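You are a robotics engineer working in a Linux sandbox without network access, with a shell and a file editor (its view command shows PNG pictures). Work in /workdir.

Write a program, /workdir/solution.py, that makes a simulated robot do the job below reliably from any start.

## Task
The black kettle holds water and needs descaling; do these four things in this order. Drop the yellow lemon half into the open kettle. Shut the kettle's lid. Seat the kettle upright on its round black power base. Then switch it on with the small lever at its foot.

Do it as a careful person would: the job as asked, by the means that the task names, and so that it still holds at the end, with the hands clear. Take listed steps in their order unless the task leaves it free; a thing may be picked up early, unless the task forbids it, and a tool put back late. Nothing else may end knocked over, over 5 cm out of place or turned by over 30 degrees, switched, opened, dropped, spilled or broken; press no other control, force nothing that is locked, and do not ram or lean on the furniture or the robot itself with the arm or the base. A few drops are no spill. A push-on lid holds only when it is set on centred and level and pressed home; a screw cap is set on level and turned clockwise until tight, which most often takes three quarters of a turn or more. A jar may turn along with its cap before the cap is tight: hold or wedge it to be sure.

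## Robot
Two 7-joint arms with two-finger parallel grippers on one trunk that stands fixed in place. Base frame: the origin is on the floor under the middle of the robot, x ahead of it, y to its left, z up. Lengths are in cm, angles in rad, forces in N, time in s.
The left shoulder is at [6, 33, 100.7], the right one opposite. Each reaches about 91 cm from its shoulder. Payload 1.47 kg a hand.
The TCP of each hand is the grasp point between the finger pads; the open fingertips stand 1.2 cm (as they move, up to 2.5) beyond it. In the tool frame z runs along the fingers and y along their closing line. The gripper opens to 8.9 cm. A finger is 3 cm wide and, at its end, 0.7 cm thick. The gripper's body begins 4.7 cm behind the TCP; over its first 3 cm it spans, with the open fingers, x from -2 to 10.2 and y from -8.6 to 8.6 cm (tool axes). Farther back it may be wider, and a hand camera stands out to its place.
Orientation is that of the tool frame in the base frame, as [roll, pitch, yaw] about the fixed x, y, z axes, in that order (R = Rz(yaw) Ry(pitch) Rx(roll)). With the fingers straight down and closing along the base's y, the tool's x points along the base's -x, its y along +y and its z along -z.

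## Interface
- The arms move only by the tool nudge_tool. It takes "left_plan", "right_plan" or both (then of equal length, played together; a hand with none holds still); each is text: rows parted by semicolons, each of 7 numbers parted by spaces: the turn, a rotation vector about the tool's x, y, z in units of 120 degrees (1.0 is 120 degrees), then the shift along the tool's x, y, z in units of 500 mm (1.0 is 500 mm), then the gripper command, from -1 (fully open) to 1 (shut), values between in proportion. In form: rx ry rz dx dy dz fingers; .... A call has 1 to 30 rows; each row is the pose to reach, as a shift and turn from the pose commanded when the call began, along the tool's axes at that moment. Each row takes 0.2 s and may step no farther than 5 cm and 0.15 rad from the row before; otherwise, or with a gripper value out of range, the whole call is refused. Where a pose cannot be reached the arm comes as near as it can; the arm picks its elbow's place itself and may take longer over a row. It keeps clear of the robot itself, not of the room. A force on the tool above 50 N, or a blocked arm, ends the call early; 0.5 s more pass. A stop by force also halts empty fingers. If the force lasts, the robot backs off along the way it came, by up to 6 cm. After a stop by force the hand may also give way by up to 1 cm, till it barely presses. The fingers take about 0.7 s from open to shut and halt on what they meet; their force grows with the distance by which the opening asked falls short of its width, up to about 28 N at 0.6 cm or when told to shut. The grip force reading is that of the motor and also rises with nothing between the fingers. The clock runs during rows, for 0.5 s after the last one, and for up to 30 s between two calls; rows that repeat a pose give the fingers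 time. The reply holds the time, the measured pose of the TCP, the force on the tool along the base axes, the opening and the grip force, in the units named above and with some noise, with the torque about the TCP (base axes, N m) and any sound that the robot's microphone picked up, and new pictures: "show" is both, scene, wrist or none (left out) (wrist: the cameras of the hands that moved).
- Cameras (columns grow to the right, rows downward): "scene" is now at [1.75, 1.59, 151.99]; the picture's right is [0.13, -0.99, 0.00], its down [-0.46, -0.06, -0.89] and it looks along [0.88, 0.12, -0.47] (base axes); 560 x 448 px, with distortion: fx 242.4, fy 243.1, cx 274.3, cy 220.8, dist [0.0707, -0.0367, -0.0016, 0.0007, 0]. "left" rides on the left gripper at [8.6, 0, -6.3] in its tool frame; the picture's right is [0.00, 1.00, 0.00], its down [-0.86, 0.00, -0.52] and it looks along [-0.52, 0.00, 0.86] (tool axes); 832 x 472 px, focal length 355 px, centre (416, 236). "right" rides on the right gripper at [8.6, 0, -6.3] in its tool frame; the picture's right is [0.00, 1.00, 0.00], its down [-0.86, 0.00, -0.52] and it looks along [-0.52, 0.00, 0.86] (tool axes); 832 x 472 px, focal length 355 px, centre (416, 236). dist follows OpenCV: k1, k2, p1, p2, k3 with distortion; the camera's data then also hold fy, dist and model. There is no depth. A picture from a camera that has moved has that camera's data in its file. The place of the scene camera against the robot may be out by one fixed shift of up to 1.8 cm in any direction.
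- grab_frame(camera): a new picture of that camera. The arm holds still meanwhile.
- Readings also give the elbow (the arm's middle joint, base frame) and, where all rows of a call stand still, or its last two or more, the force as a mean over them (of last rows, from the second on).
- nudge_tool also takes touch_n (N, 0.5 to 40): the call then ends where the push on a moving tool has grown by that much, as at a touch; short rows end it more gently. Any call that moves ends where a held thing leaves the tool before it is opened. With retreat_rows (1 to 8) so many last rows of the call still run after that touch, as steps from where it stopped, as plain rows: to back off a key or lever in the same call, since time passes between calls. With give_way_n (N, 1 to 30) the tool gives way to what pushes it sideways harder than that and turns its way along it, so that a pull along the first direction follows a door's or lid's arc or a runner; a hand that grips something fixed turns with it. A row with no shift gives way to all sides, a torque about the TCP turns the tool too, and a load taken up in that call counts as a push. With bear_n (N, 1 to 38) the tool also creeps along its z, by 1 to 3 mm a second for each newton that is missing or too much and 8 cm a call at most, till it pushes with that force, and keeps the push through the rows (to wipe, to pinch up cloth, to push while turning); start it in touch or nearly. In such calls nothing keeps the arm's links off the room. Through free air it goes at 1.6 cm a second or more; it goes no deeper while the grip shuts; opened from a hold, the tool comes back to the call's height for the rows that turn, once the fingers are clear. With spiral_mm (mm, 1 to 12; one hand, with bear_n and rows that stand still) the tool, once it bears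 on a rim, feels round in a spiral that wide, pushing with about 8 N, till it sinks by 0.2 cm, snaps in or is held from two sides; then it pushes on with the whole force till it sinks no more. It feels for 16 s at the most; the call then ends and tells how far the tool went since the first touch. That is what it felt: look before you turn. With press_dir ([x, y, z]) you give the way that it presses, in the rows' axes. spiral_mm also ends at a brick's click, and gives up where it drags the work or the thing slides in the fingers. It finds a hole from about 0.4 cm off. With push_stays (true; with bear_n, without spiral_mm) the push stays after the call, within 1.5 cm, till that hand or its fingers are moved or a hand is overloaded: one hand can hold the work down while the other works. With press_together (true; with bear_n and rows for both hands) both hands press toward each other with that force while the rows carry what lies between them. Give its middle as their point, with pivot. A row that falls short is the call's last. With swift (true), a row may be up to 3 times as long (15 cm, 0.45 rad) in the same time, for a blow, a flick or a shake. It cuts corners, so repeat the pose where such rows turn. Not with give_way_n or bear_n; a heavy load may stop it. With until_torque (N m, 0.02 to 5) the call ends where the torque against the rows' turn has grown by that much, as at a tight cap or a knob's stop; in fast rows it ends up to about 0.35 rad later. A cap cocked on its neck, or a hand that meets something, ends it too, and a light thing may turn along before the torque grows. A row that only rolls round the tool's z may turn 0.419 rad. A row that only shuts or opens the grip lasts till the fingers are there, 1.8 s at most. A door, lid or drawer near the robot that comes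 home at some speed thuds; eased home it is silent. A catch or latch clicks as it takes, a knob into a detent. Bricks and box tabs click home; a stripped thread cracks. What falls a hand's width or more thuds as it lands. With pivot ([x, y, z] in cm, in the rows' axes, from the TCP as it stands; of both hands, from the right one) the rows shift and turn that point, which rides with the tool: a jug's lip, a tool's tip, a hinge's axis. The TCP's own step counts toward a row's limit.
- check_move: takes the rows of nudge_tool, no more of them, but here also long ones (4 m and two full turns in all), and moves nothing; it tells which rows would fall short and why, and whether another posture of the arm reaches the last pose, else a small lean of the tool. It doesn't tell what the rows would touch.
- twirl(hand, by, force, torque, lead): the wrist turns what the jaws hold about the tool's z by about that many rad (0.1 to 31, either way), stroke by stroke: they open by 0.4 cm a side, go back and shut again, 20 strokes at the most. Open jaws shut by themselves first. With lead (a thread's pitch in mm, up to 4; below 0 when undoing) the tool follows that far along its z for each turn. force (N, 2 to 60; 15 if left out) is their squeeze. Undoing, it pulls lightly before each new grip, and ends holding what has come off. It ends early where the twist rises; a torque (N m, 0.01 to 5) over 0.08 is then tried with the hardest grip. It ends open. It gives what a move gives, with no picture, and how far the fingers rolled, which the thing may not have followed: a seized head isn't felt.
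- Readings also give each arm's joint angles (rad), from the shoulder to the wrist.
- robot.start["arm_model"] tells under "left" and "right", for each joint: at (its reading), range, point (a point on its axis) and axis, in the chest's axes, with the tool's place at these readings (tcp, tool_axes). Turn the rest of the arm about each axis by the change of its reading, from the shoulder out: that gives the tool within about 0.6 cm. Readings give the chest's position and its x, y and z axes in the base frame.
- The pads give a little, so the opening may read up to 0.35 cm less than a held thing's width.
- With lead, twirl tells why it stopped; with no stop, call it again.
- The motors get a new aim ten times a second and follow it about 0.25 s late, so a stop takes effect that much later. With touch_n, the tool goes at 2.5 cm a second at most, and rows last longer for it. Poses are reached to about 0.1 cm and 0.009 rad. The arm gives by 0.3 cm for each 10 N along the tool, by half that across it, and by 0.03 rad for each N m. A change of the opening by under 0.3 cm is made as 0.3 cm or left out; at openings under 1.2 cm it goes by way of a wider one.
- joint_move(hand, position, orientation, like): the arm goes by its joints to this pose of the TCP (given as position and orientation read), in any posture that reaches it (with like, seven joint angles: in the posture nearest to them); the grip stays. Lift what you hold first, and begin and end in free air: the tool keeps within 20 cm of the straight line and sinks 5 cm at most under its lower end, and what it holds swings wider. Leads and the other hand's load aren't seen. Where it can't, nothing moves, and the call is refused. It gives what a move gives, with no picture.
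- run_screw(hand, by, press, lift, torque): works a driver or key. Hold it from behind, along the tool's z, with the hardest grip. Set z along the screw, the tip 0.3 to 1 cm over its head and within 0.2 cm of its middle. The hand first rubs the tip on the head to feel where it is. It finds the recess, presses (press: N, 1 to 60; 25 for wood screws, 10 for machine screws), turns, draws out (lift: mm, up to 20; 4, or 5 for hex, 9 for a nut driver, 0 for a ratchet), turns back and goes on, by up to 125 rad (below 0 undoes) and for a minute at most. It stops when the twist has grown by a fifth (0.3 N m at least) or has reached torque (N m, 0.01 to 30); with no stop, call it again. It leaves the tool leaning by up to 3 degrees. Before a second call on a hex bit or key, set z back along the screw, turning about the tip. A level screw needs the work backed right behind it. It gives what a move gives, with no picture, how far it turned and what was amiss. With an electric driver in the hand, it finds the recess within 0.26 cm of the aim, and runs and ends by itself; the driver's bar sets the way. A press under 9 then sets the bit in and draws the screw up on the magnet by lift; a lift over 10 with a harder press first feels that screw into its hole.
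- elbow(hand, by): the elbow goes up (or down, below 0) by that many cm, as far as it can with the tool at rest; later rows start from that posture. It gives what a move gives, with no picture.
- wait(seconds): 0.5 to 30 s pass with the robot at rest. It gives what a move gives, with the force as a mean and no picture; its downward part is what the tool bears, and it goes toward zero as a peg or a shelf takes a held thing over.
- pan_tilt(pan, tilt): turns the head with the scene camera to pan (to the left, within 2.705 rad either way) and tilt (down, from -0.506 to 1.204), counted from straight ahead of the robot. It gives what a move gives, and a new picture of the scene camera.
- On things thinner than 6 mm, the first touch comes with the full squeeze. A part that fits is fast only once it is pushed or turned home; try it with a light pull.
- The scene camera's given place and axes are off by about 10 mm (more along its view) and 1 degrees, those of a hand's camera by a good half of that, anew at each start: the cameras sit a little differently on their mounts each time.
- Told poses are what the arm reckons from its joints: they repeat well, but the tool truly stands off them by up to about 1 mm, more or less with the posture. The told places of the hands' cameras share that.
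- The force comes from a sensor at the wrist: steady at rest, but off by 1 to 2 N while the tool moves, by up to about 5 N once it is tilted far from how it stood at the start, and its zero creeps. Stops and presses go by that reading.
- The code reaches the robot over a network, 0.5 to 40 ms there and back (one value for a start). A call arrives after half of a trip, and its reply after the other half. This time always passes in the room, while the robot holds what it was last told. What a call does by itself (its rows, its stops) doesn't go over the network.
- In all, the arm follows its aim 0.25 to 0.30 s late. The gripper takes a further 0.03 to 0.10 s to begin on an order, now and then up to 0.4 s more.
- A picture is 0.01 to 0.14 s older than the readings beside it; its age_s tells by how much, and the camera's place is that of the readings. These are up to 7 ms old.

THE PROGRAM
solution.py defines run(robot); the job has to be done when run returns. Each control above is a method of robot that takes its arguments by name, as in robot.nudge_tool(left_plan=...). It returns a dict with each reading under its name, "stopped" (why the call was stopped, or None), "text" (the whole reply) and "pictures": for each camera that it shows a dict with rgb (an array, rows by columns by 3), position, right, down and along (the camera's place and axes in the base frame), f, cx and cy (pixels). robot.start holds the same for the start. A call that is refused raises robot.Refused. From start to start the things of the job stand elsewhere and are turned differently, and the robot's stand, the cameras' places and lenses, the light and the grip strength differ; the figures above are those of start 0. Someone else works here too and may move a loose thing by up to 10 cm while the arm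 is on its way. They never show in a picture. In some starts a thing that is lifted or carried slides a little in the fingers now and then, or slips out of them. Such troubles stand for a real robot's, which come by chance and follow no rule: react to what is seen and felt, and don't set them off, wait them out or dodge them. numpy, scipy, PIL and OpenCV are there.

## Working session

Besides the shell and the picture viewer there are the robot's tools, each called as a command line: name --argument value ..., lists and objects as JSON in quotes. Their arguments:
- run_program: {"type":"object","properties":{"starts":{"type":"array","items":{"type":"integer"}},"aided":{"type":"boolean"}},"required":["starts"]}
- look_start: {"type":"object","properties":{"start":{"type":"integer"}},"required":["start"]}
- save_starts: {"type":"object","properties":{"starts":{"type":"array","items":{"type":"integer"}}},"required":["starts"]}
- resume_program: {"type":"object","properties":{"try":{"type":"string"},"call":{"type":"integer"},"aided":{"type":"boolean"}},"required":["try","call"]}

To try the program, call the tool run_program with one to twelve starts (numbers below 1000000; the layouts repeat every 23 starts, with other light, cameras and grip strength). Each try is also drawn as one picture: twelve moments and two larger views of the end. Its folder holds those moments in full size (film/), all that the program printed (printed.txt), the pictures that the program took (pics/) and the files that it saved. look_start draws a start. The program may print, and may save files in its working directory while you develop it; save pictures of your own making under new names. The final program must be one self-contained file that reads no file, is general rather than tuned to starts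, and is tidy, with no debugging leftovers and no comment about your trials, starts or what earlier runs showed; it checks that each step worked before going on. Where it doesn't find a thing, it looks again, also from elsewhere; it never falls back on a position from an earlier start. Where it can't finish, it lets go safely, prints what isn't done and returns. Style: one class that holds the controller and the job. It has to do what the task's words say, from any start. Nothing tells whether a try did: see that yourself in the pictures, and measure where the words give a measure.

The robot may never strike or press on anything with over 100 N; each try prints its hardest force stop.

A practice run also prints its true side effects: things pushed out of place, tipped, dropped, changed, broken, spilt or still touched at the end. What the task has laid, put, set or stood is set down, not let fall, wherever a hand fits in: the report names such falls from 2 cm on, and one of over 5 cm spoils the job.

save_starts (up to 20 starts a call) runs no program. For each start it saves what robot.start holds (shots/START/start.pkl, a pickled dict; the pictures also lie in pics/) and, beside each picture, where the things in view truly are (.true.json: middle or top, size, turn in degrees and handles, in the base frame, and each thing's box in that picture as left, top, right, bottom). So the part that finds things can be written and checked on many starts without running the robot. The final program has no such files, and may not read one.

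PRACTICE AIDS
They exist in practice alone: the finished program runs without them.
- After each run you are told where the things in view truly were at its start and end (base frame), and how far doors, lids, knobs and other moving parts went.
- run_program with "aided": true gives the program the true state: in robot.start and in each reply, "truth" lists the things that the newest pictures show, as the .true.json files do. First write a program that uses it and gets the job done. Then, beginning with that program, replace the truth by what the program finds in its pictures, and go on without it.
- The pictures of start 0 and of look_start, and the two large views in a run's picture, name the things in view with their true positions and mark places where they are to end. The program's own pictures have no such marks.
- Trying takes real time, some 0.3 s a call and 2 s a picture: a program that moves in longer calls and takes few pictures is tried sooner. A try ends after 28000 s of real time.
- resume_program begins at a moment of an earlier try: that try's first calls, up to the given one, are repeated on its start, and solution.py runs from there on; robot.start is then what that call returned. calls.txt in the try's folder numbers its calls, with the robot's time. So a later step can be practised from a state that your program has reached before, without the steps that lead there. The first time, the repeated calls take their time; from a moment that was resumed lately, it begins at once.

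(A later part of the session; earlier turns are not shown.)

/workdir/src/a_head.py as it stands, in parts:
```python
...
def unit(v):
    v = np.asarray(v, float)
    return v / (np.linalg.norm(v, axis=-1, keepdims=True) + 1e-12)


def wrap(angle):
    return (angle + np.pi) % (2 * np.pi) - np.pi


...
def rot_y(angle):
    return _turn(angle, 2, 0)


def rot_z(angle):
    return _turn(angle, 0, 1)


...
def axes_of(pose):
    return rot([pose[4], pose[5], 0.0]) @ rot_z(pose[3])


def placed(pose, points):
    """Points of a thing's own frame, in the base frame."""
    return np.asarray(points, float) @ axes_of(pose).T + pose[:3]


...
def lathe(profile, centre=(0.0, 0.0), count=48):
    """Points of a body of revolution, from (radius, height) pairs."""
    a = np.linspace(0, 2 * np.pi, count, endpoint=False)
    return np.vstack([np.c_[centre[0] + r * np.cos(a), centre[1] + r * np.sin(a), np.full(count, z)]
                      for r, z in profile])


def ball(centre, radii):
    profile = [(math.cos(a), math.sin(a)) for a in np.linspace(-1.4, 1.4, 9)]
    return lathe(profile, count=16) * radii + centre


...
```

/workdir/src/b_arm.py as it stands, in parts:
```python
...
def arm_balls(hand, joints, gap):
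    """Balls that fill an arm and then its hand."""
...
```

View /workdir/pics/m.png

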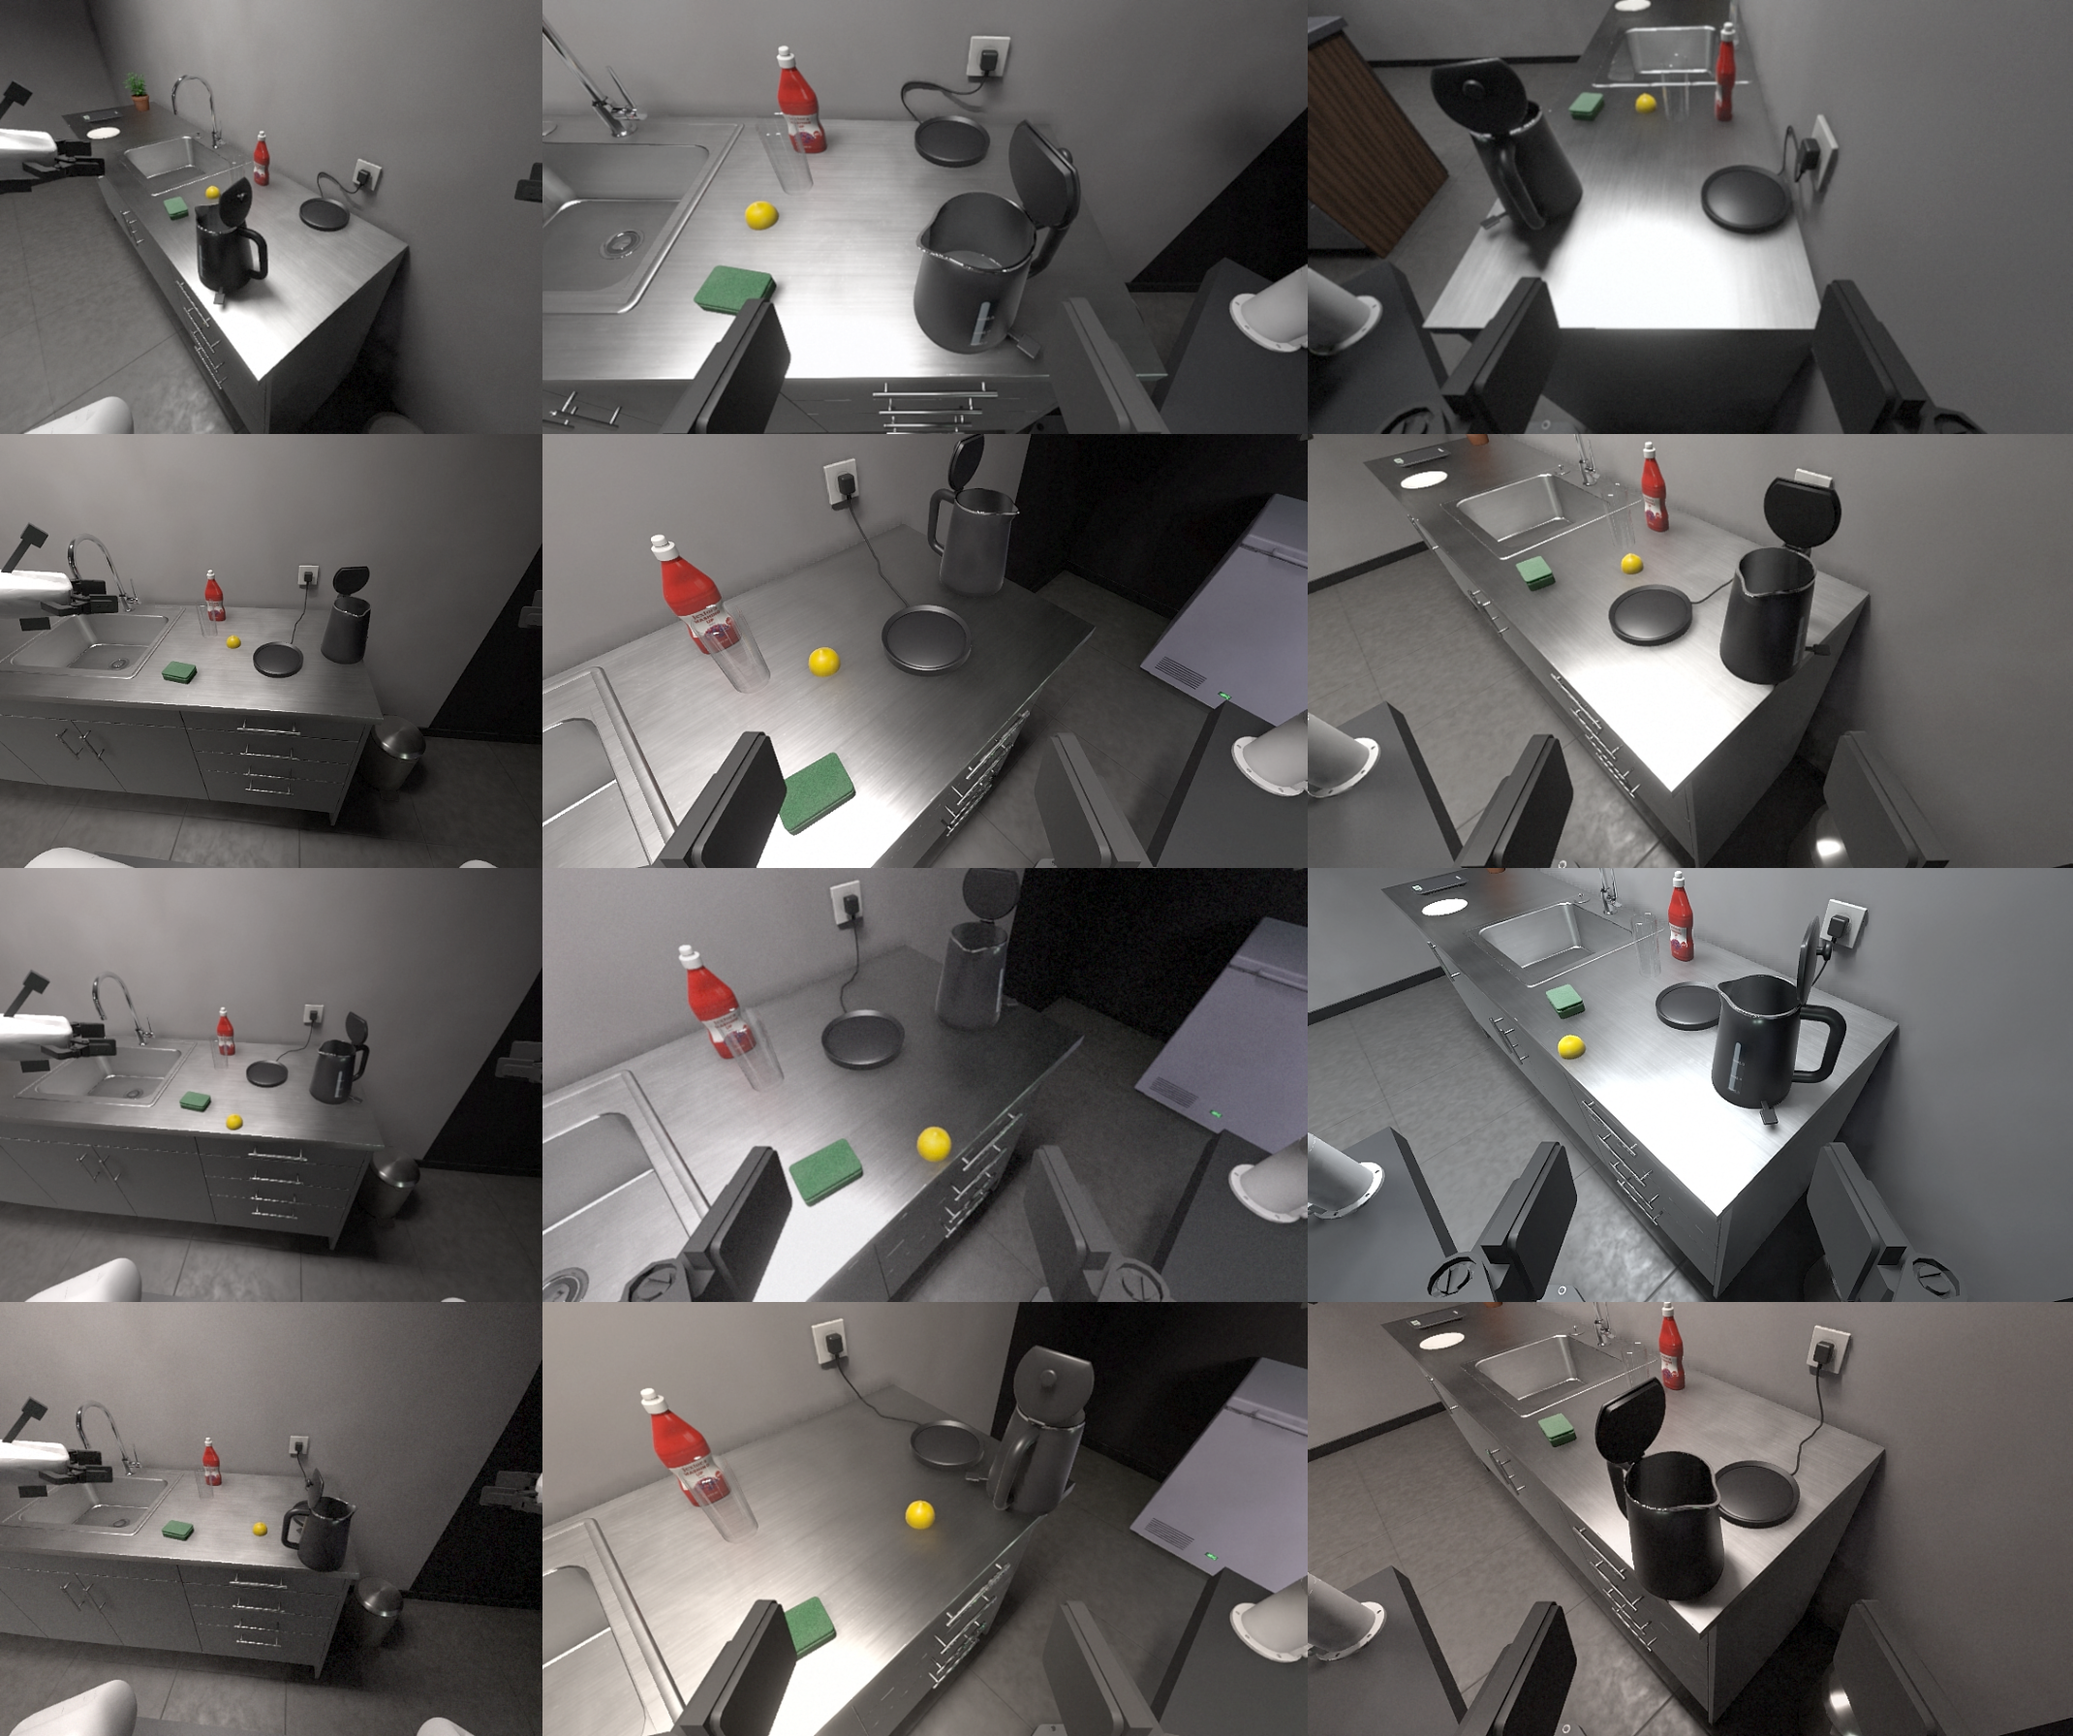

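```bash
cd /workdir && cat > src/d_see.py <<'EOF'
def prepared(picture):
    """A picture with one channel for each colour; a thing is higher in its own than around it."""
    red, green, blue = cv2.split(cv2.GaussianBlur(picture["rgb"].astype(np.float32), (0, 0), 0.9))
    total = red + green + blue + 45
    view = dict(picture, axes=np.c_[picture["right"], picture["down"], picture["along"]])
    view["black"] = -np.log(total)
    view["yellow"] = 3 * np.maximum(np.minimum(red, green) - blue - np.abs(red - green) / 2, 0) / total
    view["green"] = 5 * np.maximum(green - np.maximum(red, blue), 0) / total
    view["red"] = 2 * np.maximum(red - 1.3 * np.maximum(green, blue), 0) / total
    return view


def project(view, mount, points):
    """Pixels of base-frame points, for a camera that is off its told pose by mount."""
    seen = ((points - view["position"]) @ view["axes"] - mount[:3]) @ rot(mount[3:])
    depth = np.maximum(seen[..., 2], 1.0)
    x, y = seen[..., 0] / depth, seen[..., 1] / depth
    if "dist" in view:
        k1, k2, p1, p2, k3 = view["dist"][:5]
        r = np.minimum(x * x + y * y, 2.2)
        radial = 1 + r * (k1 + r * (k2 + r * k3))
        x, y = (x * radial + 2 * p1 * x * y + p2 * (r + 2 * x * x),
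                y * radial + 2 * p2 * x * y + p1 * (r + 2 * y * y))
    return np.stack([view["cx"] + view["f"] * x, view["cy"] + view.get("fy", view["f"]) * y], -1)


def sample(image, pixels, outside=0.0):
    return ndimage.map_coordinates(image, [pixels[..., 1], pixels[..., 0]], order=1, cval=outside)


def paint(mask, pixels, value=1.0):
    hull = cv2.convexHull(np.round(np.clip(pixels, -5000, 5000)).astype(np.int32))
    cv2.fillConvexPoly(mask, hull, value)


def pixels_per_cm(view, point):
    return view["f"] / max((point - view["position"]) @ view["axes"][:, 2], 5.0)


def outline(view, mount, pose, parts, hidden):
    """Visible points on the outline of convex parts, in their own frame, with outward normals."""
    covered = hidden.copy()
    spacing = max(3.0, 0.6 * pixels_per_cm(view, pose[:3]))
    points, pixels, normals = [], [], []
    for part in parts:
        flat = np.clip(project(view, mount, placed(pose, part)), -5000, 5000)
        paint(covered, flat)
        ring = cv2.convexHull(flat.astype(np.float32), returnPoints=False)[:, 0]
        ring = np.r_[ring, ring[0]]
        sides = np.diff(flat[ring], axis=0)
        ends = np.cumsum(np.linalg.norm(sides, axis=1) + 1e-9)
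        places = np.arange(0, ends[-1], spacing)
        side = np.searchsorted(ends, places)
        share = ((ends[side] - places) / (np.linalg.norm(sides[side], axis=1) + 1e-9))[:, None]
        points.append(part[ring[side]] * share + part[ring[side + 1]] * (1 - share))
        pixels.append(flat[ring[side]] * share + flat[ring[side + 1]] * (1 - share))
        normals.append(unit(sides[side, ::-1] * [1, -1]))
    points, pixels, normals = np.vstack(points), np.vstack(pixels), np.vstack(normals)
    visible = (sample(covered, pixels + 2.5 * normals, 1.0) + sample(hidden, pixels, 1.0)) == 0
    return points[visible], normals[visible]


def edge(image, pixels, normals):
    """How steeply the image falls along the normals, where it does not change across them."""
    across = normals[..., ::-1] * [1, -1]
    fall = sample(image, pixels - normals) - sample(image, pixels + normals)
    skew = sample(image, pixels - across) - sample(image, pixels + across)
    fall = fall * fall ** 2 / (fall ** 2 + 4 * skew ** 2 + 1e-9)
    return np.maximum(fall, -0.5 * fall)


def sureness(fall):
    return fall ** 2 / (fall ** 2 + 0.07 ** 2)


def nearest_edges(image, pixels, normals, reach):
    """Offset along each normal to its best edge within reach (pixels), and how sure that is."""
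    steps = np.linspace(-reach, reach, int(4 * reach) + 1)
    fall = edge(image, pixels[:, None] + steps[:, None] * normals[:, None], normals[:, None])
    middle = fall[:, 1:-1]
    peaks = (middle >= fall[:, :-2]) & (middle >= fall[:, 2:])
    score = peaks * np.sqrt(middle) * np.exp(-(steps[1:-1] / reach) ** 2)
    best = score.argmax(1) + 1
    before, peak, after = (fall[np.arange(len(best)), best + k] for k in (-1, 0, 1))
    nudge = np.clip((after - before) / (4 * peak - 2 * before - 2 * after + 1e-9), -0.5, 0.5)
    return steps[best] + nudge * (steps[1] - steps[0]), sureness(peak) * (score.max(1) > 0)


def best_shift(image, pixels, normals, reach):
    """The shift in the picture, within reach (pixels), that lays most of an outline on edges."""
    thin = slice(None, None, 1 + len(pixels) // 90)
    steps = np.linspace(-reach, reach, 2 * min(int(reach / 1.4) + 1, 16) + 1)
    shifts = np.stack(np.meshgrid(steps, steps), -1).reshape(-1, 1, 2)
    score = sureness(edge(image, pixels[thin] + shifts, normals[thin])).mean(1)
    return shifts[(score * (1 - 0.15 * (shifts[:, 0] ** 2).sum(1) / reach ** 2)).argmax(), 0]


def slopes(function, values, step=1e-3):
    here = function(values)
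    return np.stack([(function(values + d) - here) / step for d in step * np.eye(len(values))], -1)


EOF
cat > dev/lib.py <<'EOF'
for f in ('a_head','b_arm','d_see'): exec(open(f'/workdir/src/{f}.py').read())
import pickle,json,glob,sys
np.set_printoptions(precision=2,suppress=True,linewidth=170)
def sv(f,im): cv2.imwrite(f,im[...,::-1])
def robot_mask(view,mount,st):
    m=np.zeros(view['rgb'].shape[:2],np.float32)
    a=np.linspace(0,6.283,12)[:,None]
    for h in HANDS:
        for b in arm_balls(h,np.array(st[h+'_joint angles']),st[h+'_finger_gap']):
            d=b[:3]-view['position']
            if d@view['axes'][:,2]<b[3]+1: continue
            u=unit(np.cross(d,view['axes'][:,1]));v=unit(np.cross(d,u))
            paint(m,project(view,mount,b[:3]+(b[3]*1.1+.4)*(np.cos(a)*u+np.sin(a)*v)))
    return m
def truth_poses(T):
    P={}
    k=T['kettle'];y=math.radians(k['yaw']);l=T['kettle lid'];y=math.atan2(l['axis'][0],-l['axis'][1])+np.pi if abs(wrap(math.atan2(l['axis'][0],-l['axis'][1])-y))>1 else math.atan2(l['axis'][0],-l['axis'][1])
    y0=math.radians(k['yaw']);y=y0+wrap(y-y0)*.5 if abs(wrap(y-y0))<.03 else y0
    P['kettle']=np.array([k['centre'][0]-3.17*math.cos(y),k['centre'][1]-3.17*math.sin(y),k['foot_top_z'][0],y,0,0])
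    if 'kettle base' in T: b=T['kettle base'];P['base']=np.array([*(b.get('top') or b['centre'])[:2],91,0,0,0])
    if 'lemon half' in T: b=T['lemon half'];P['lemon']=np.array([*b['centre'][:2],b['foot_top_z'][0],0,0,0])
    return P
EOF
cat > dev/fitdims.py <<'EOF'
exec(open('/workdir/dev/lib.py').read())
PAR=dict(r0=7.0,r1=7.6,r2=7.7,r3=7.1,r4=6.4,z4=19.3,sp=8.0,spz=19.3,spl=16.,spw=2.8,hb=12.6,ht=12.4,hz1=18.3,hz0=4.4,hzs=.6,hc=3.0,hc0=3.,hr=1.15,hw=1.15,
 lr=6.2,lc=6.3,ll=10.5,l0=-.3,l1=.5,l2=1.1,lr2=4.5,kd=7.5,kn=2.6,kr=1.15,s0=10.,s1=13.,sw=1.2,sz0=2.,sz1=2.6,
 b0=8.8,b1=8.95,b2=8.9,m0=2.8,m1=2.65,m2=2.1,m3=1.1,m4=4.1,fx=1.5,fz=1.2,fy=4.45,ft=.7)
def shapes(p,lid=1.428):
    g=type('o',(),p)
    body=lathe([(g.r0,0),(g.r1,.6),(g.r2,2.),(g.r3,10),(g.r4,g.z4)])
    spout=np.array([(-g.sp,.5,g.spz),(-g.sp,-.5,g.spz),(-5.5,g.spw,g.z4),(-5.5,-g.spw,g.z4),(-6.5,0,g.spl)])
    c=g.hc;k=c*.293;c0=g.hc0;k0=c0*.293
    line=[(6.5,g.hz1),(g.ht-c,g.hz1),(g.ht-k,g.hz1-k),(g.ht,g.hz1-c),(g.hb,g.hz0+g.hzs+c0),(g.hb-k0,g.hz0+g.hzs+k0),(g.hb-c0,g.hz0+g.hzs*.7),(7.5,g.hz0)]
    B=[ball((x,0,z),(g.hr,g.hw,g.hr)) for x,z in line]
    handle=[np.vstack(B[i:i+2]) for i in range(len(B)-1)]
    L=lathe([(g.lr-.2,g.l0),(g.lr,g.l1),(g.lr2,g.l2)],(-g.lc,0));L[:,0]=np.maximum(L[:,0],-g.ll)
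    kn=ball((-g.kd,0,g.kn),(g.kr,g.kr,.6))
    lidp=[q@rot_y(lid).T+[6.25,0,19.9] for q in(L,kn)]
    sw=box((g.s0,g.s1),(-g.sw,g.sw),(g.sz0,g.sz1))@rot_z(-np.pi/3).T
    return dict(kettle=[body,spout,*handle,*lidp,sw],base=[lathe([(g.b0,0),(g.b1,1.2),(g.b2,2.3)])],
      lemon=[lathe([(g.m0,0),(g.m1,1.2),(g.m2,2.4),(g.m3,3.4),(.3,g.m4)],count=32)],
      finger=[box((-g.fx,g.fx),(s*g.fy,s*(g.fy+g.ft)),(-1.8,g.fz)) for s in(1,-1)])
CH=dict(kettle='black',base='black',lemon='yellow',finger='black')
def load(s):
    L=pickle.load(open(f'/workdir/runs/011_start{s}/log.pkl','rb'));P=truth_poses(pickle.load(open(f'/workdir/runs/011_start{s}/truth.pkl','rb')))
    V=[]
    for c,p,st in L[3:]:
        v=prepared(p);v['cam']=c;v['st']=st;del v['green'],v['red'];V.append(v)
    return V,P
def finger_pose(v):
    R=Rotation.from_euler('xyz',v['st'][v['cam']+'_orientation']).as_matrix();return np.array(v['st'][v['cam']+'_position']),R
if __name__=='__main__':
  keys=list(PAR);par=np.array([PAR[k] for k in keys]);par0=par.copy()
  D={s:load(s) for s in range(12)}
  M={(s,c):np.zeros(6) for s in D for c in('scene','left','right')}
  SIG={'scene':np.array([1.2,1.2,1.5,.015,.015,.015]),'left':np.array([.4,.4,.5,.008,.008,.008])};SIG['right']=SIG['left']
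  for it,(sh,reach) in enumerate([(1,5),(1,4),(0,5),(0,4),(0,4),(0,3),(0,3),(0,3)]):
    S=shapes(dict(zip(keys,par)));dS=[shapes(dict(zip(keys,par+d))) for d in np.eye(len(par))*.01]
    # parts carry their derivatives as extra columns
    ext={n:[np.hstack([S[n][j]]+[(d[n][j]-S[n][j])/.01 for d in dS]) for j in range(len(S[n]))] for n in S}
    Hs=np.eye(len(par))/.7**2;gs=(par0-par)/.7**2;back={};rms=[]
    for s,(V,P) in D.items():
      for c in('scene','left','right'):
        m=M[s,c];J=[];r=[];w=[]
        for v in V:
          if v['cam']!=c: continue
          rm=robot_mask(v,m,v['st']);v['dbg']=[]
          for n in S:
            if n=='finger':
                if c=='scene' or it<2: continue
                p,R=finger_pose(v);pose=np.r_[p,0,0,0];parts=[np.hstack([e[:,i:i+3]@R.T for i in range(0,e.shape[1],3)]) for e in ext[n]];hid=rm*0
            else:
                pose=P[n];parts=ext[n];hid=rm.copy()
                for o in('kettle','base'):
                    if o!=n:
                        for q in S[o]: paint(hid,project(v,m,placed(P[o],q)))
            pl=placed;placed=lambda po,x:pl(po,x[:,:3])
            pts,nr=outline(v,m,pose,parts,hid);placed=pl
            if n=='finger':
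                z=(pts[:,:3]@R)[:,2];ok=z>-1.5;pts,nr=pts[ok],nr[ok]
            if len(pts)<8: continue
            X=placed(pose,pts[:,:3]);px=project(v,m,X);k=pixels_per_cm(v,pose[:3])
            d=best_shift(v[CH[n]],px,nr,.03*v['f']+1.5*k) if sh and (it==0) else np.zeros(2)
            t,su=nearest_edges(v[CH[n]],px+d,nr,reach*(1 if n!='finger' else 3 if it<4 else 1.5)*(.7 if c=='scene' else 1));res=t+nr@d
            sig=max(.7,.1*k);ww=su/(1+(t/(1.5*sig))**2)/sig**2*.15
            Jm=slopes(lambda mm:(project(v,mm,X)*nr).sum(1),m,1e-4)
            JX=slopes(lambda dd:(project(v,m,X+dd)*nr).sum(1),np.zeros(3))@axes_of(pose)
            Jp=np.einsum('nk,npk->np',JX,pts[:,3:].reshape(len(pts),-1,3))
            J.append(np.c_[Jm,Jp]);r.append(res);w.append(ww);v['dbg'].append((px,px+res[:,None]*nr,su));rms.append(np.median(np.abs(res))/k)
        J,r,w=np.vstack(J),np.concatenate(r),np.concatenate(w);H=J.T@(J*w[:,None]);g=J.T@(w*r)
        A=H[:6,:6]+np.diag(SIG[c]**-2.);b=g[:6]-m/SIG[c]**2;B=H[:6,6:]
        Hs+=H[6:,6:]-B.T@np.linalg.solve(A,B);gs+=g[6:]-B.T@np.linalg.solve(A,b);back[s,c]=(A,b,B)
    dp=np.linalg.solve(Hs,gs)*(it>0);par=par+dp
    for k,(A,b,B) in back.items(): M[k]=M[k]+np.linalg.solve(A,b-B@dp)
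    print(it,'median res cm',np.median(rms),np.percentile(rms,90),flush=True)
  print({k:round(float(v),2) for k,v in zip(keys,par)})
  for c in('scene','left','right'):
    a=np.array([M[s,c] for s in D])*[1,1,1,57.3,57.3,57.3];print(c,'mean',a.mean(0),'std',a.std(0));print(a.T)
  pickle.dump((dict(zip(keys,par)),M),open('/workdir/dev/dims.pkl','wb'))
  ims=[]
  for s,i in((1,3),(2,3),(3,4),(6,4),(7,4),(9,2)):
    v=D[s][0][i];im=cv2.resize((255*(v['rgb']/255.)**.6).astype('uint8'),None,fx=1.3,fy=1.3)
    for a,b,su in v['dbg']:
        for p,q,u in zip(a,b,su):
            cv2.circle(im,tuple(int(x) for x in (p+.5)*1.3),1,(0,255,0),-1)
            if u>.4:im[tuple(np.clip(((q+.5)*1.3).astype(int)[::-1],0,np.array(im.shape[:2])-1))]=(255,0,0)
    ims.append(im)
  sv('/workdir/pics/m.png',np.vstack([np.hstack(ims[i:i+2]) for i in(0,2,4)]))
EOF
time python3 dev/fitdims.py
```

```text
0 median res cm 0.5626336159949975 1.192109129921305
1 median res cm 0.1710214058213595 0.28142650811963477
2 median res cm 0.13079251719186566 0.23178373509036557
3 median res cm 0.09654625434689904 0.18176279771228543
4 median res cm 0.08095161696008651 0.16015360358006545
5 median res cm 0.07327341460893459 0.1420270372847659
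6 median res cm 0.07215382681850534 0.14433375664362585
7 median res cm 0.06932941755196466 0.14592199775995057
{'r0': 7.6, 'r1': 7.84, 'r2': 7.75, 'r3': 6.95, 'r4': 5.88, 'z4': 19.25, 'sp': 7.9, 'spz': 19.44, 'spl': 16.75, 'spw': 2.62, 'hb': 12.61, 'ht': 12.18, 'hz1': 17.9, 'hz0': 3.63, 'hzs': 0.98, 'hc': 2.28, 'hc0': 2.35, 'hr': 1.06, 'hw': 1.06, 'lr': 5.79, 'lc': 6.13, 'll': 10.01, 'l0': -0.59, 'l1': 0.04, 'l2': 0.77, 'lr2': 4.13, 'kd': 7.37, 'kn': 2.23, 'kr': 1.19, 's0': 9.7, 's1': 12.54, 'sw': 1.22, 'sz0': 2.09, 'sz1': 2.36, 'b0': 8.83, 'b1': 8.94, 'b2': 8.88, 'm0': 2.63, 'm1': 2.69, 'm2': 2.28, 'm3': 1.49, 'm4': 4.39, 'fx': 1.44, 'fz': 1.15, 'fy': 4.39, 'ft': 0.74}
scene mean [-0.11 -0.48 -0.35  0.11 -0.02  0.01] std [0.73 0.5  1.   0.45 0.51 0.34]
[[-0.72 -1.05  1.44 -0.53  0.25  0.11  0.39 -1.01  0.28 -0.01 -1.02  0.49]
 [-0.21 -0.4  -1.15  0.03 -0.51 -0.74 -1.09  0.45 -0.04 -0.67 -1.25 -0.18]
 [ 0.18 -0.58  1.87 -1.4  -0.46 -2.18 -0.49  0.64  0.35 -0.37 -0.46 -1.27]
 [-0.08 -0.3   0.67 -0.63 -0.01  0.55 -0.39 -0.17  0.3   0.52  0.87 -0.03]
 [-0.48  0.87 -0.3   0.08 -0.33 -0.1   0.44 -0.55  0.13  0.09 -0.89  0.8 ]
 [ 0.13 -0.24 -0.   -0.2  -0.29  0.39 -0.08  0.8  -0.02 -0.29  0.33 -0.47]]
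left mean [ 0.27 -0.18 -0.02 -0.07  0.09 -0.03] std [0.2  0.31 0.6  0.38 0.29 0.35]
[[-0.08  0.25  0.07  0.42  0.41  0.16  0.19  0.57  0.19  0.54  0.48  0.1 ]
 [ 0.33 -0.5  -0.49  0.03  0.17 -0.72 -0.15 -0.31  0.12  0.09 -0.4  -0.29]
 [ 0.78  0.12 -0.   -0.28 -0.27  1.38 -0.48 -0.1  -0.69 -0.9   0.29 -0.12]
 [-0.06 -0.77  0.09 -0.38  0.05  0.39  0.27  0.1  -0.68 -0.23  0.51 -0.09]
 [ 0.78  0.14  0.26  0.21  0.22 -0.32  0.31 -0.27  0.03 -0.16 -0.13 -0.05]
 [-0.37  0.37 -0.45 -0.11  0.57  0.46 -0.34  0.18 -0.42  0.17 -0.33 -0.14]]
right mean [-0.21  0.01 -0.15  0.11  0.16  0.05] std [0.26 0.22 0.55 0.36 0.32 0.35]
[[-0.64  0.25 -0.34 -0.01 -0.36 -0.49  0.08 -0.28 -0.08  0.1  -0.43 -0.33]
 [-0.13  0.25 -0.11  0.13 -0.06  0.07  0.41 -0.13  0.02  0.25 -0.35 -0.26]
 [ 1.13 -0.3  -0.65 -0.17 -0.22 -0.44  0.3  -0.18 -0.61 -1.14  0.22  0.22]
 [ 0.04  0.14  0.78  0.49  0.23  0.34 -0.63  0.38  0.08 -0.25 -0.3  -0.01]
 [ 0.05 -0.33  0.33  0.81 -0.34  0.39  0.17  0.47  0.37  0.12  0.08 -0.15]
 [ 0.14 -0.34 -0.57  0.49 -0.13 -0.39  0.43  0.51  0.04 -0.08  0.12  0.37]]
real	0m15.620s
user	0m26.110s
sys	0m0.543s
```

View /workdir/pics/m.png

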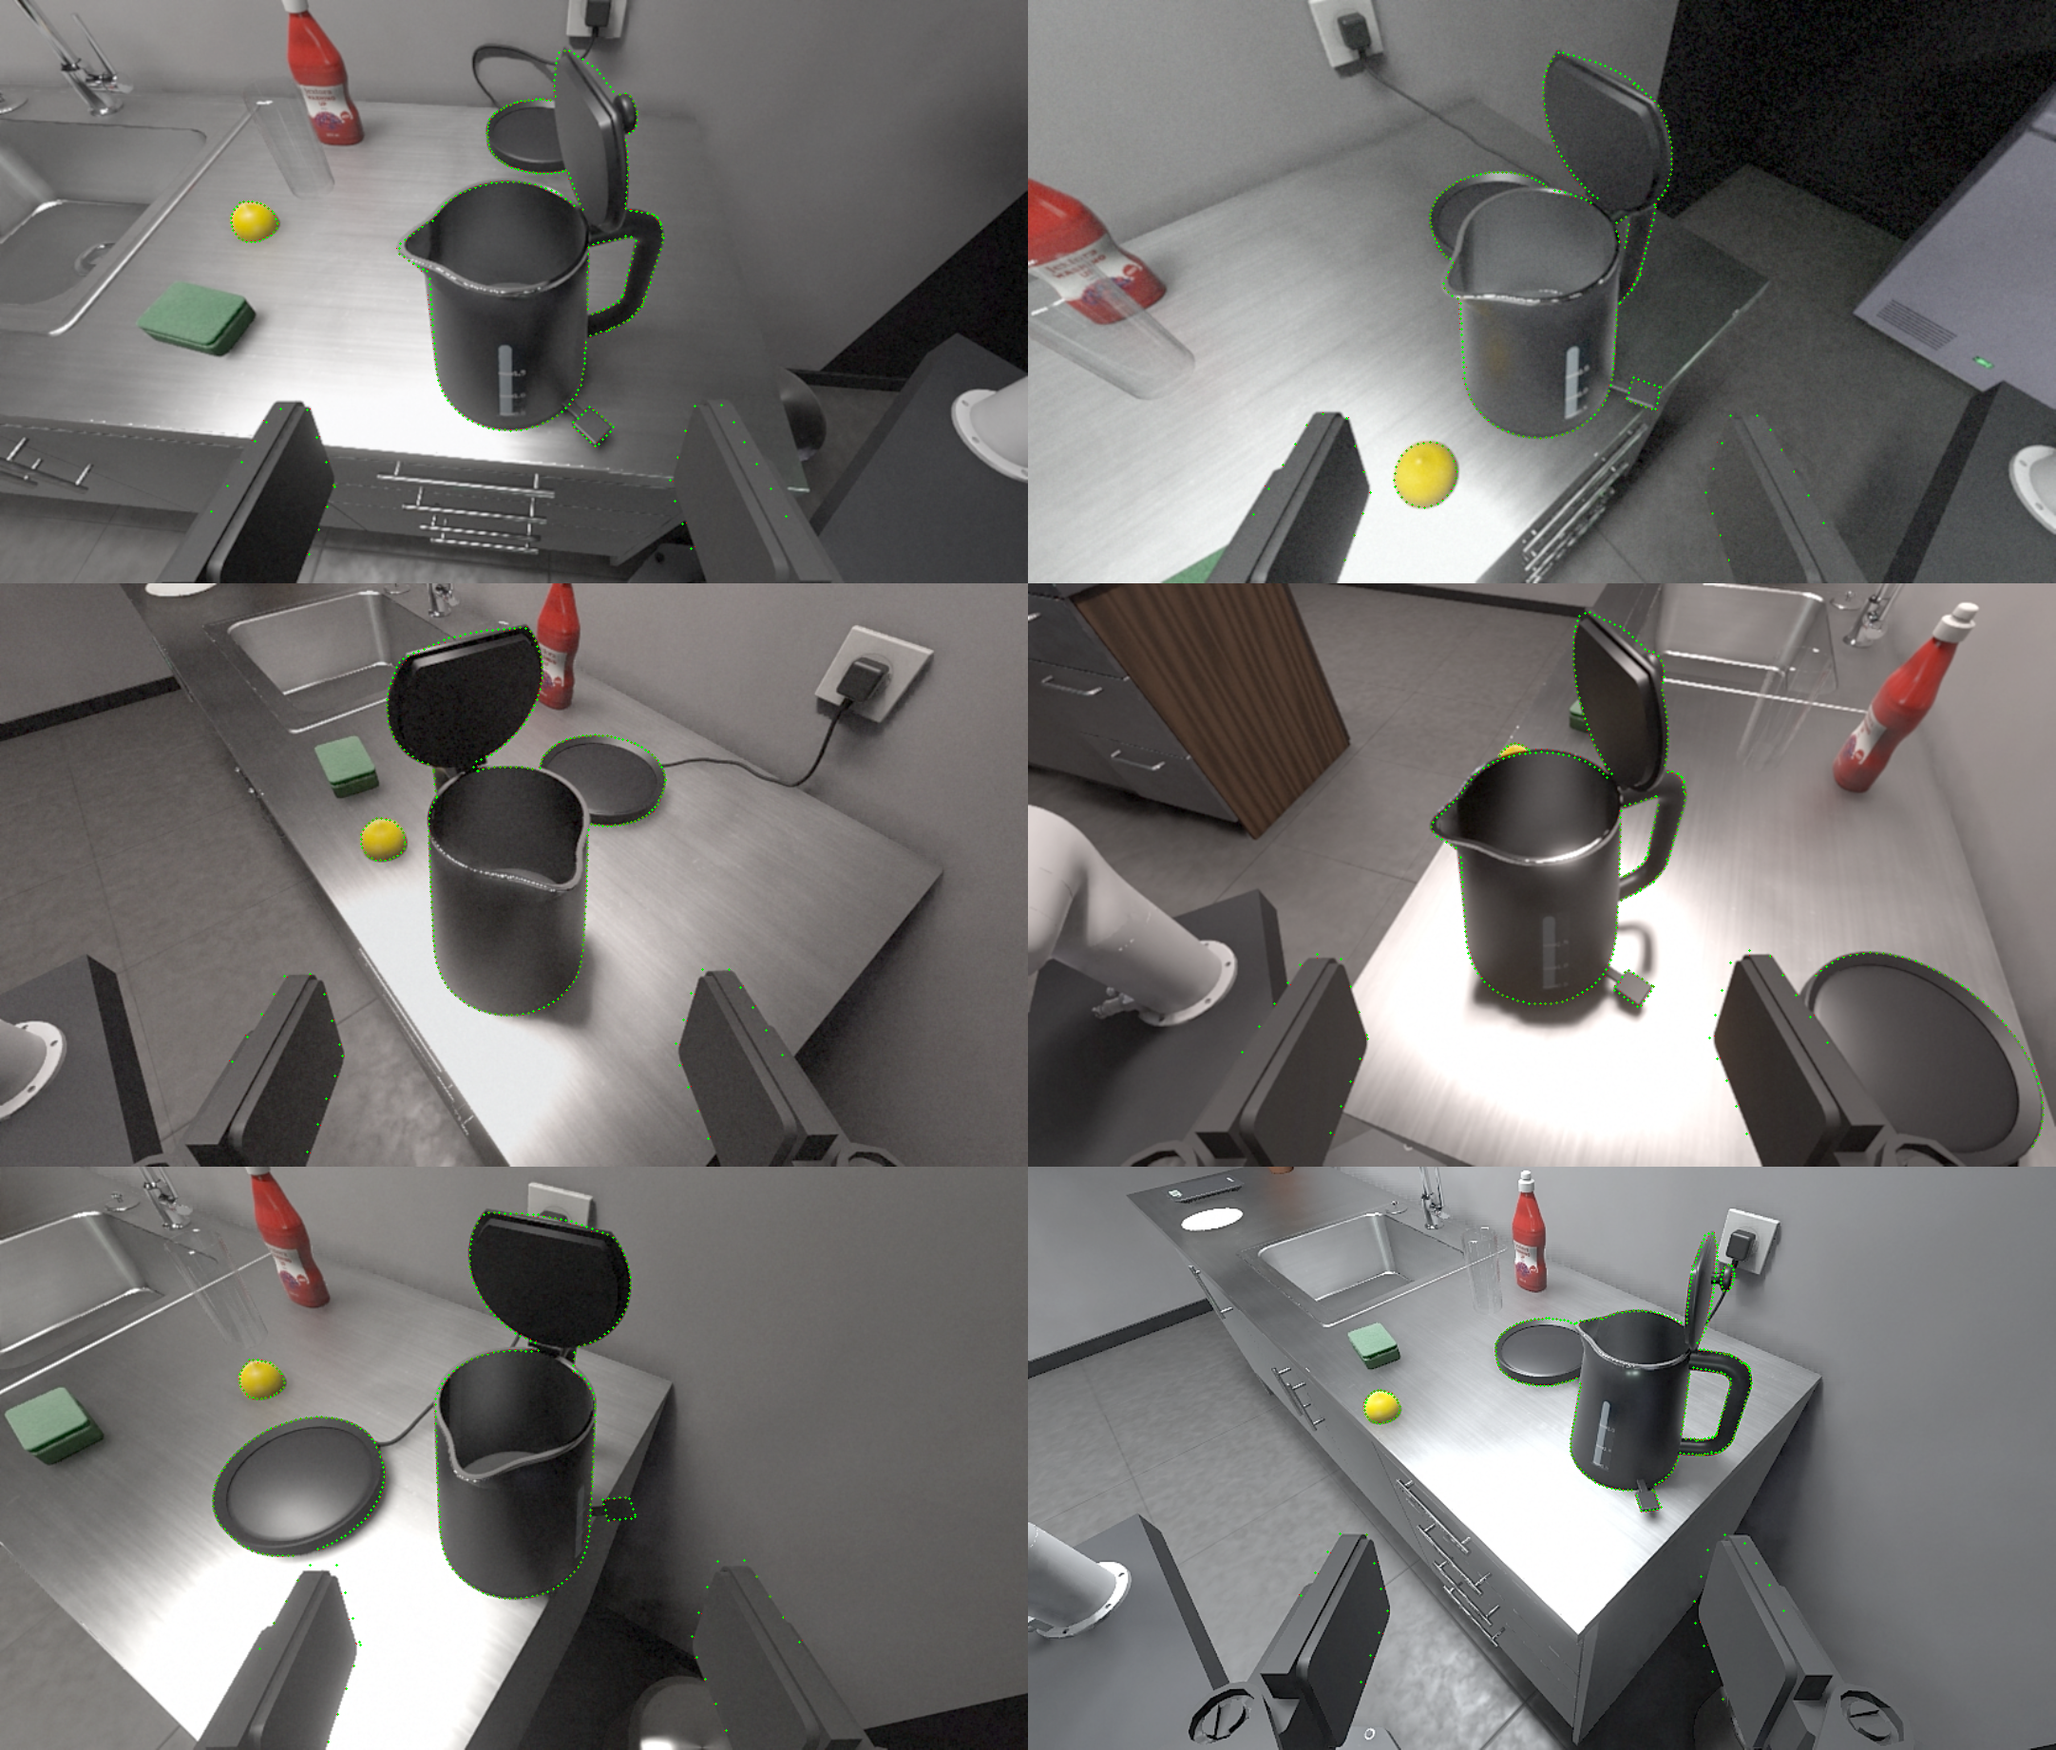

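```bash
cd /workdir && sed -i "s/if c=='scene' or it<2: continue/continue/; s/(0,3),(0,3),(0,3)\]/(0,3),(0,3),(0,3),(0,3),(0,3),(0,3),(0,3)]/" dev/fitdims.py && time python3 dev/fitdims.py | grep -v '^ \[\|^\[\['
```

```text
0 median res cm 0.5626336159949975 1.192109129921305
1 median res cm 0.1710214058213595 0.28142650811963477
2 median res cm 0.13170599814588768 0.2340385774958166
3 median res cm 0.09753737284769448 0.1903421288010226
4 median res cm 0.08618571763393046 0.17030568156316186
5 median res cm 0.08173966547768431 0.15410134880024715
6 median res cm 0.08061083591237297 0.15182130067834654
7 median res cm 0.0802645827173262 0.15320913356054672
8 median res cm 0.08015913344604261 0.1522082461912123
9 median res cm 0.07903177981738391 0.15624258260362997
10 median res cm 0.07867561233653661 0.15357489112910008
11 median res cm 0.07898922692120794 0.15538381385760935
{'r0': 7.6, 'r1': 7.84, 'r2': 7.75, 'r3': 6.95, 'r4': 5.84, 'z4': 19.28, 'sp': 7.92, 'spz': 19.5, 'spl': 16.74, 'spw': 2.49, 'hb': 12.6, 'ht': 12.17, 'hz1': 17.92, 'hz0': 3.6, 'hzs': 1.05, 'hc': 2.26, 'hc0': 2.26, 'hr': 1.06, 'hw': 1.06, 'lr': 5.78, 'lc': 6.14, 'll': 9.97, 'l0': -0.62, 'l1': 0.04, 'l2': 0.64, 'lr2': 4.05, 'kd': 7.39, 'kn': 2.21, 'kr': 1.19, 's0': 9.69, 's1': 12.53, 'sw': 1.23, 'sz0': 2.12, 'sz1': 2.34, 'b0': 8.84, 'b1': 8.94, 'b2': 8.87, 'm0': 2.64, 'm1': 2.68, 'm2': 2.27, 'm3': 1.48, 'm4': 4.38, 'fx': 1.5, 'fz': 1.2, 'fy': 4.45, 'ft': 0.7}
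scene mean [-0.12 -0.46 -0.32  0.11 -0.02 -0.01] std [0.74 0.5  1.   0.45 0.5  0.36]
left mean [ 0.28 -0.2  -0.04 -0.09  0.08 -0.05] std [0.22 0.32 0.62 0.37 0.3  0.35]
right mean [-0.19  0.01 -0.15  0.11  0.14  0.04] std [0.25 0.22 0.56 0.36 0.32 0.35]
real	0m17.088s
user	0m30.158s
sys	0m0.535s
```

```bash
cd /workdir && cat > dev/t1.py <<'EOF'
exec(open('/workdir/dev/lib.py').read())
par,M=pickle.load(open('dev/dims.pkl','rb'));ims=[]
for s,i in((7,1),(7,2),(1,1),(1,2)):
    L=pickle.load(open(f'runs/011_start{s}/log.pkl','rb'));c,p,st=L[3+i];v=prepared(p)
    u=np.arange(80,-30,-1/8.);w=np.arange(120,35,-1/8.)
    X=np.stack(np.broadcast_arrays(w[:,None],u[None],91.),-1)
    if s==1: X=(X-[108.7,-5.2,0])@rot_z(-np.pi/4).T+[80.2,-24,0]
    m=project(v,M[s,c],X).astype('f4');im=cv2.remap(p['rgb'],m[...,0],m[...,1],cv2.INTER_CUBIC);im=(255*(im/255.)**.6).astype('uint8')
    for a in range(-20,80,10): cv2.line(im,((80-a)*8,0),((80-a)*8,999),(0,160,0));cv2.putText(im,str(a),((80-a)*8+2,12),0,.45,(255,255,0))
    for a in range(40,120,10): cv2.line(im,(0,(120-a)*8),(999,(120-a)*8),(0,160,0));cv2.putText(im,str(a),(2,(120-a)*8-2),0,.45,(255,255,0))
    ims.append(im)
sv('pics/m.png',np.vstack([np.hstack(ims[:2]),np.hstack(ims[2:])]))
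EOF
python3 dev/t1.py
```

```text
(no output)
```

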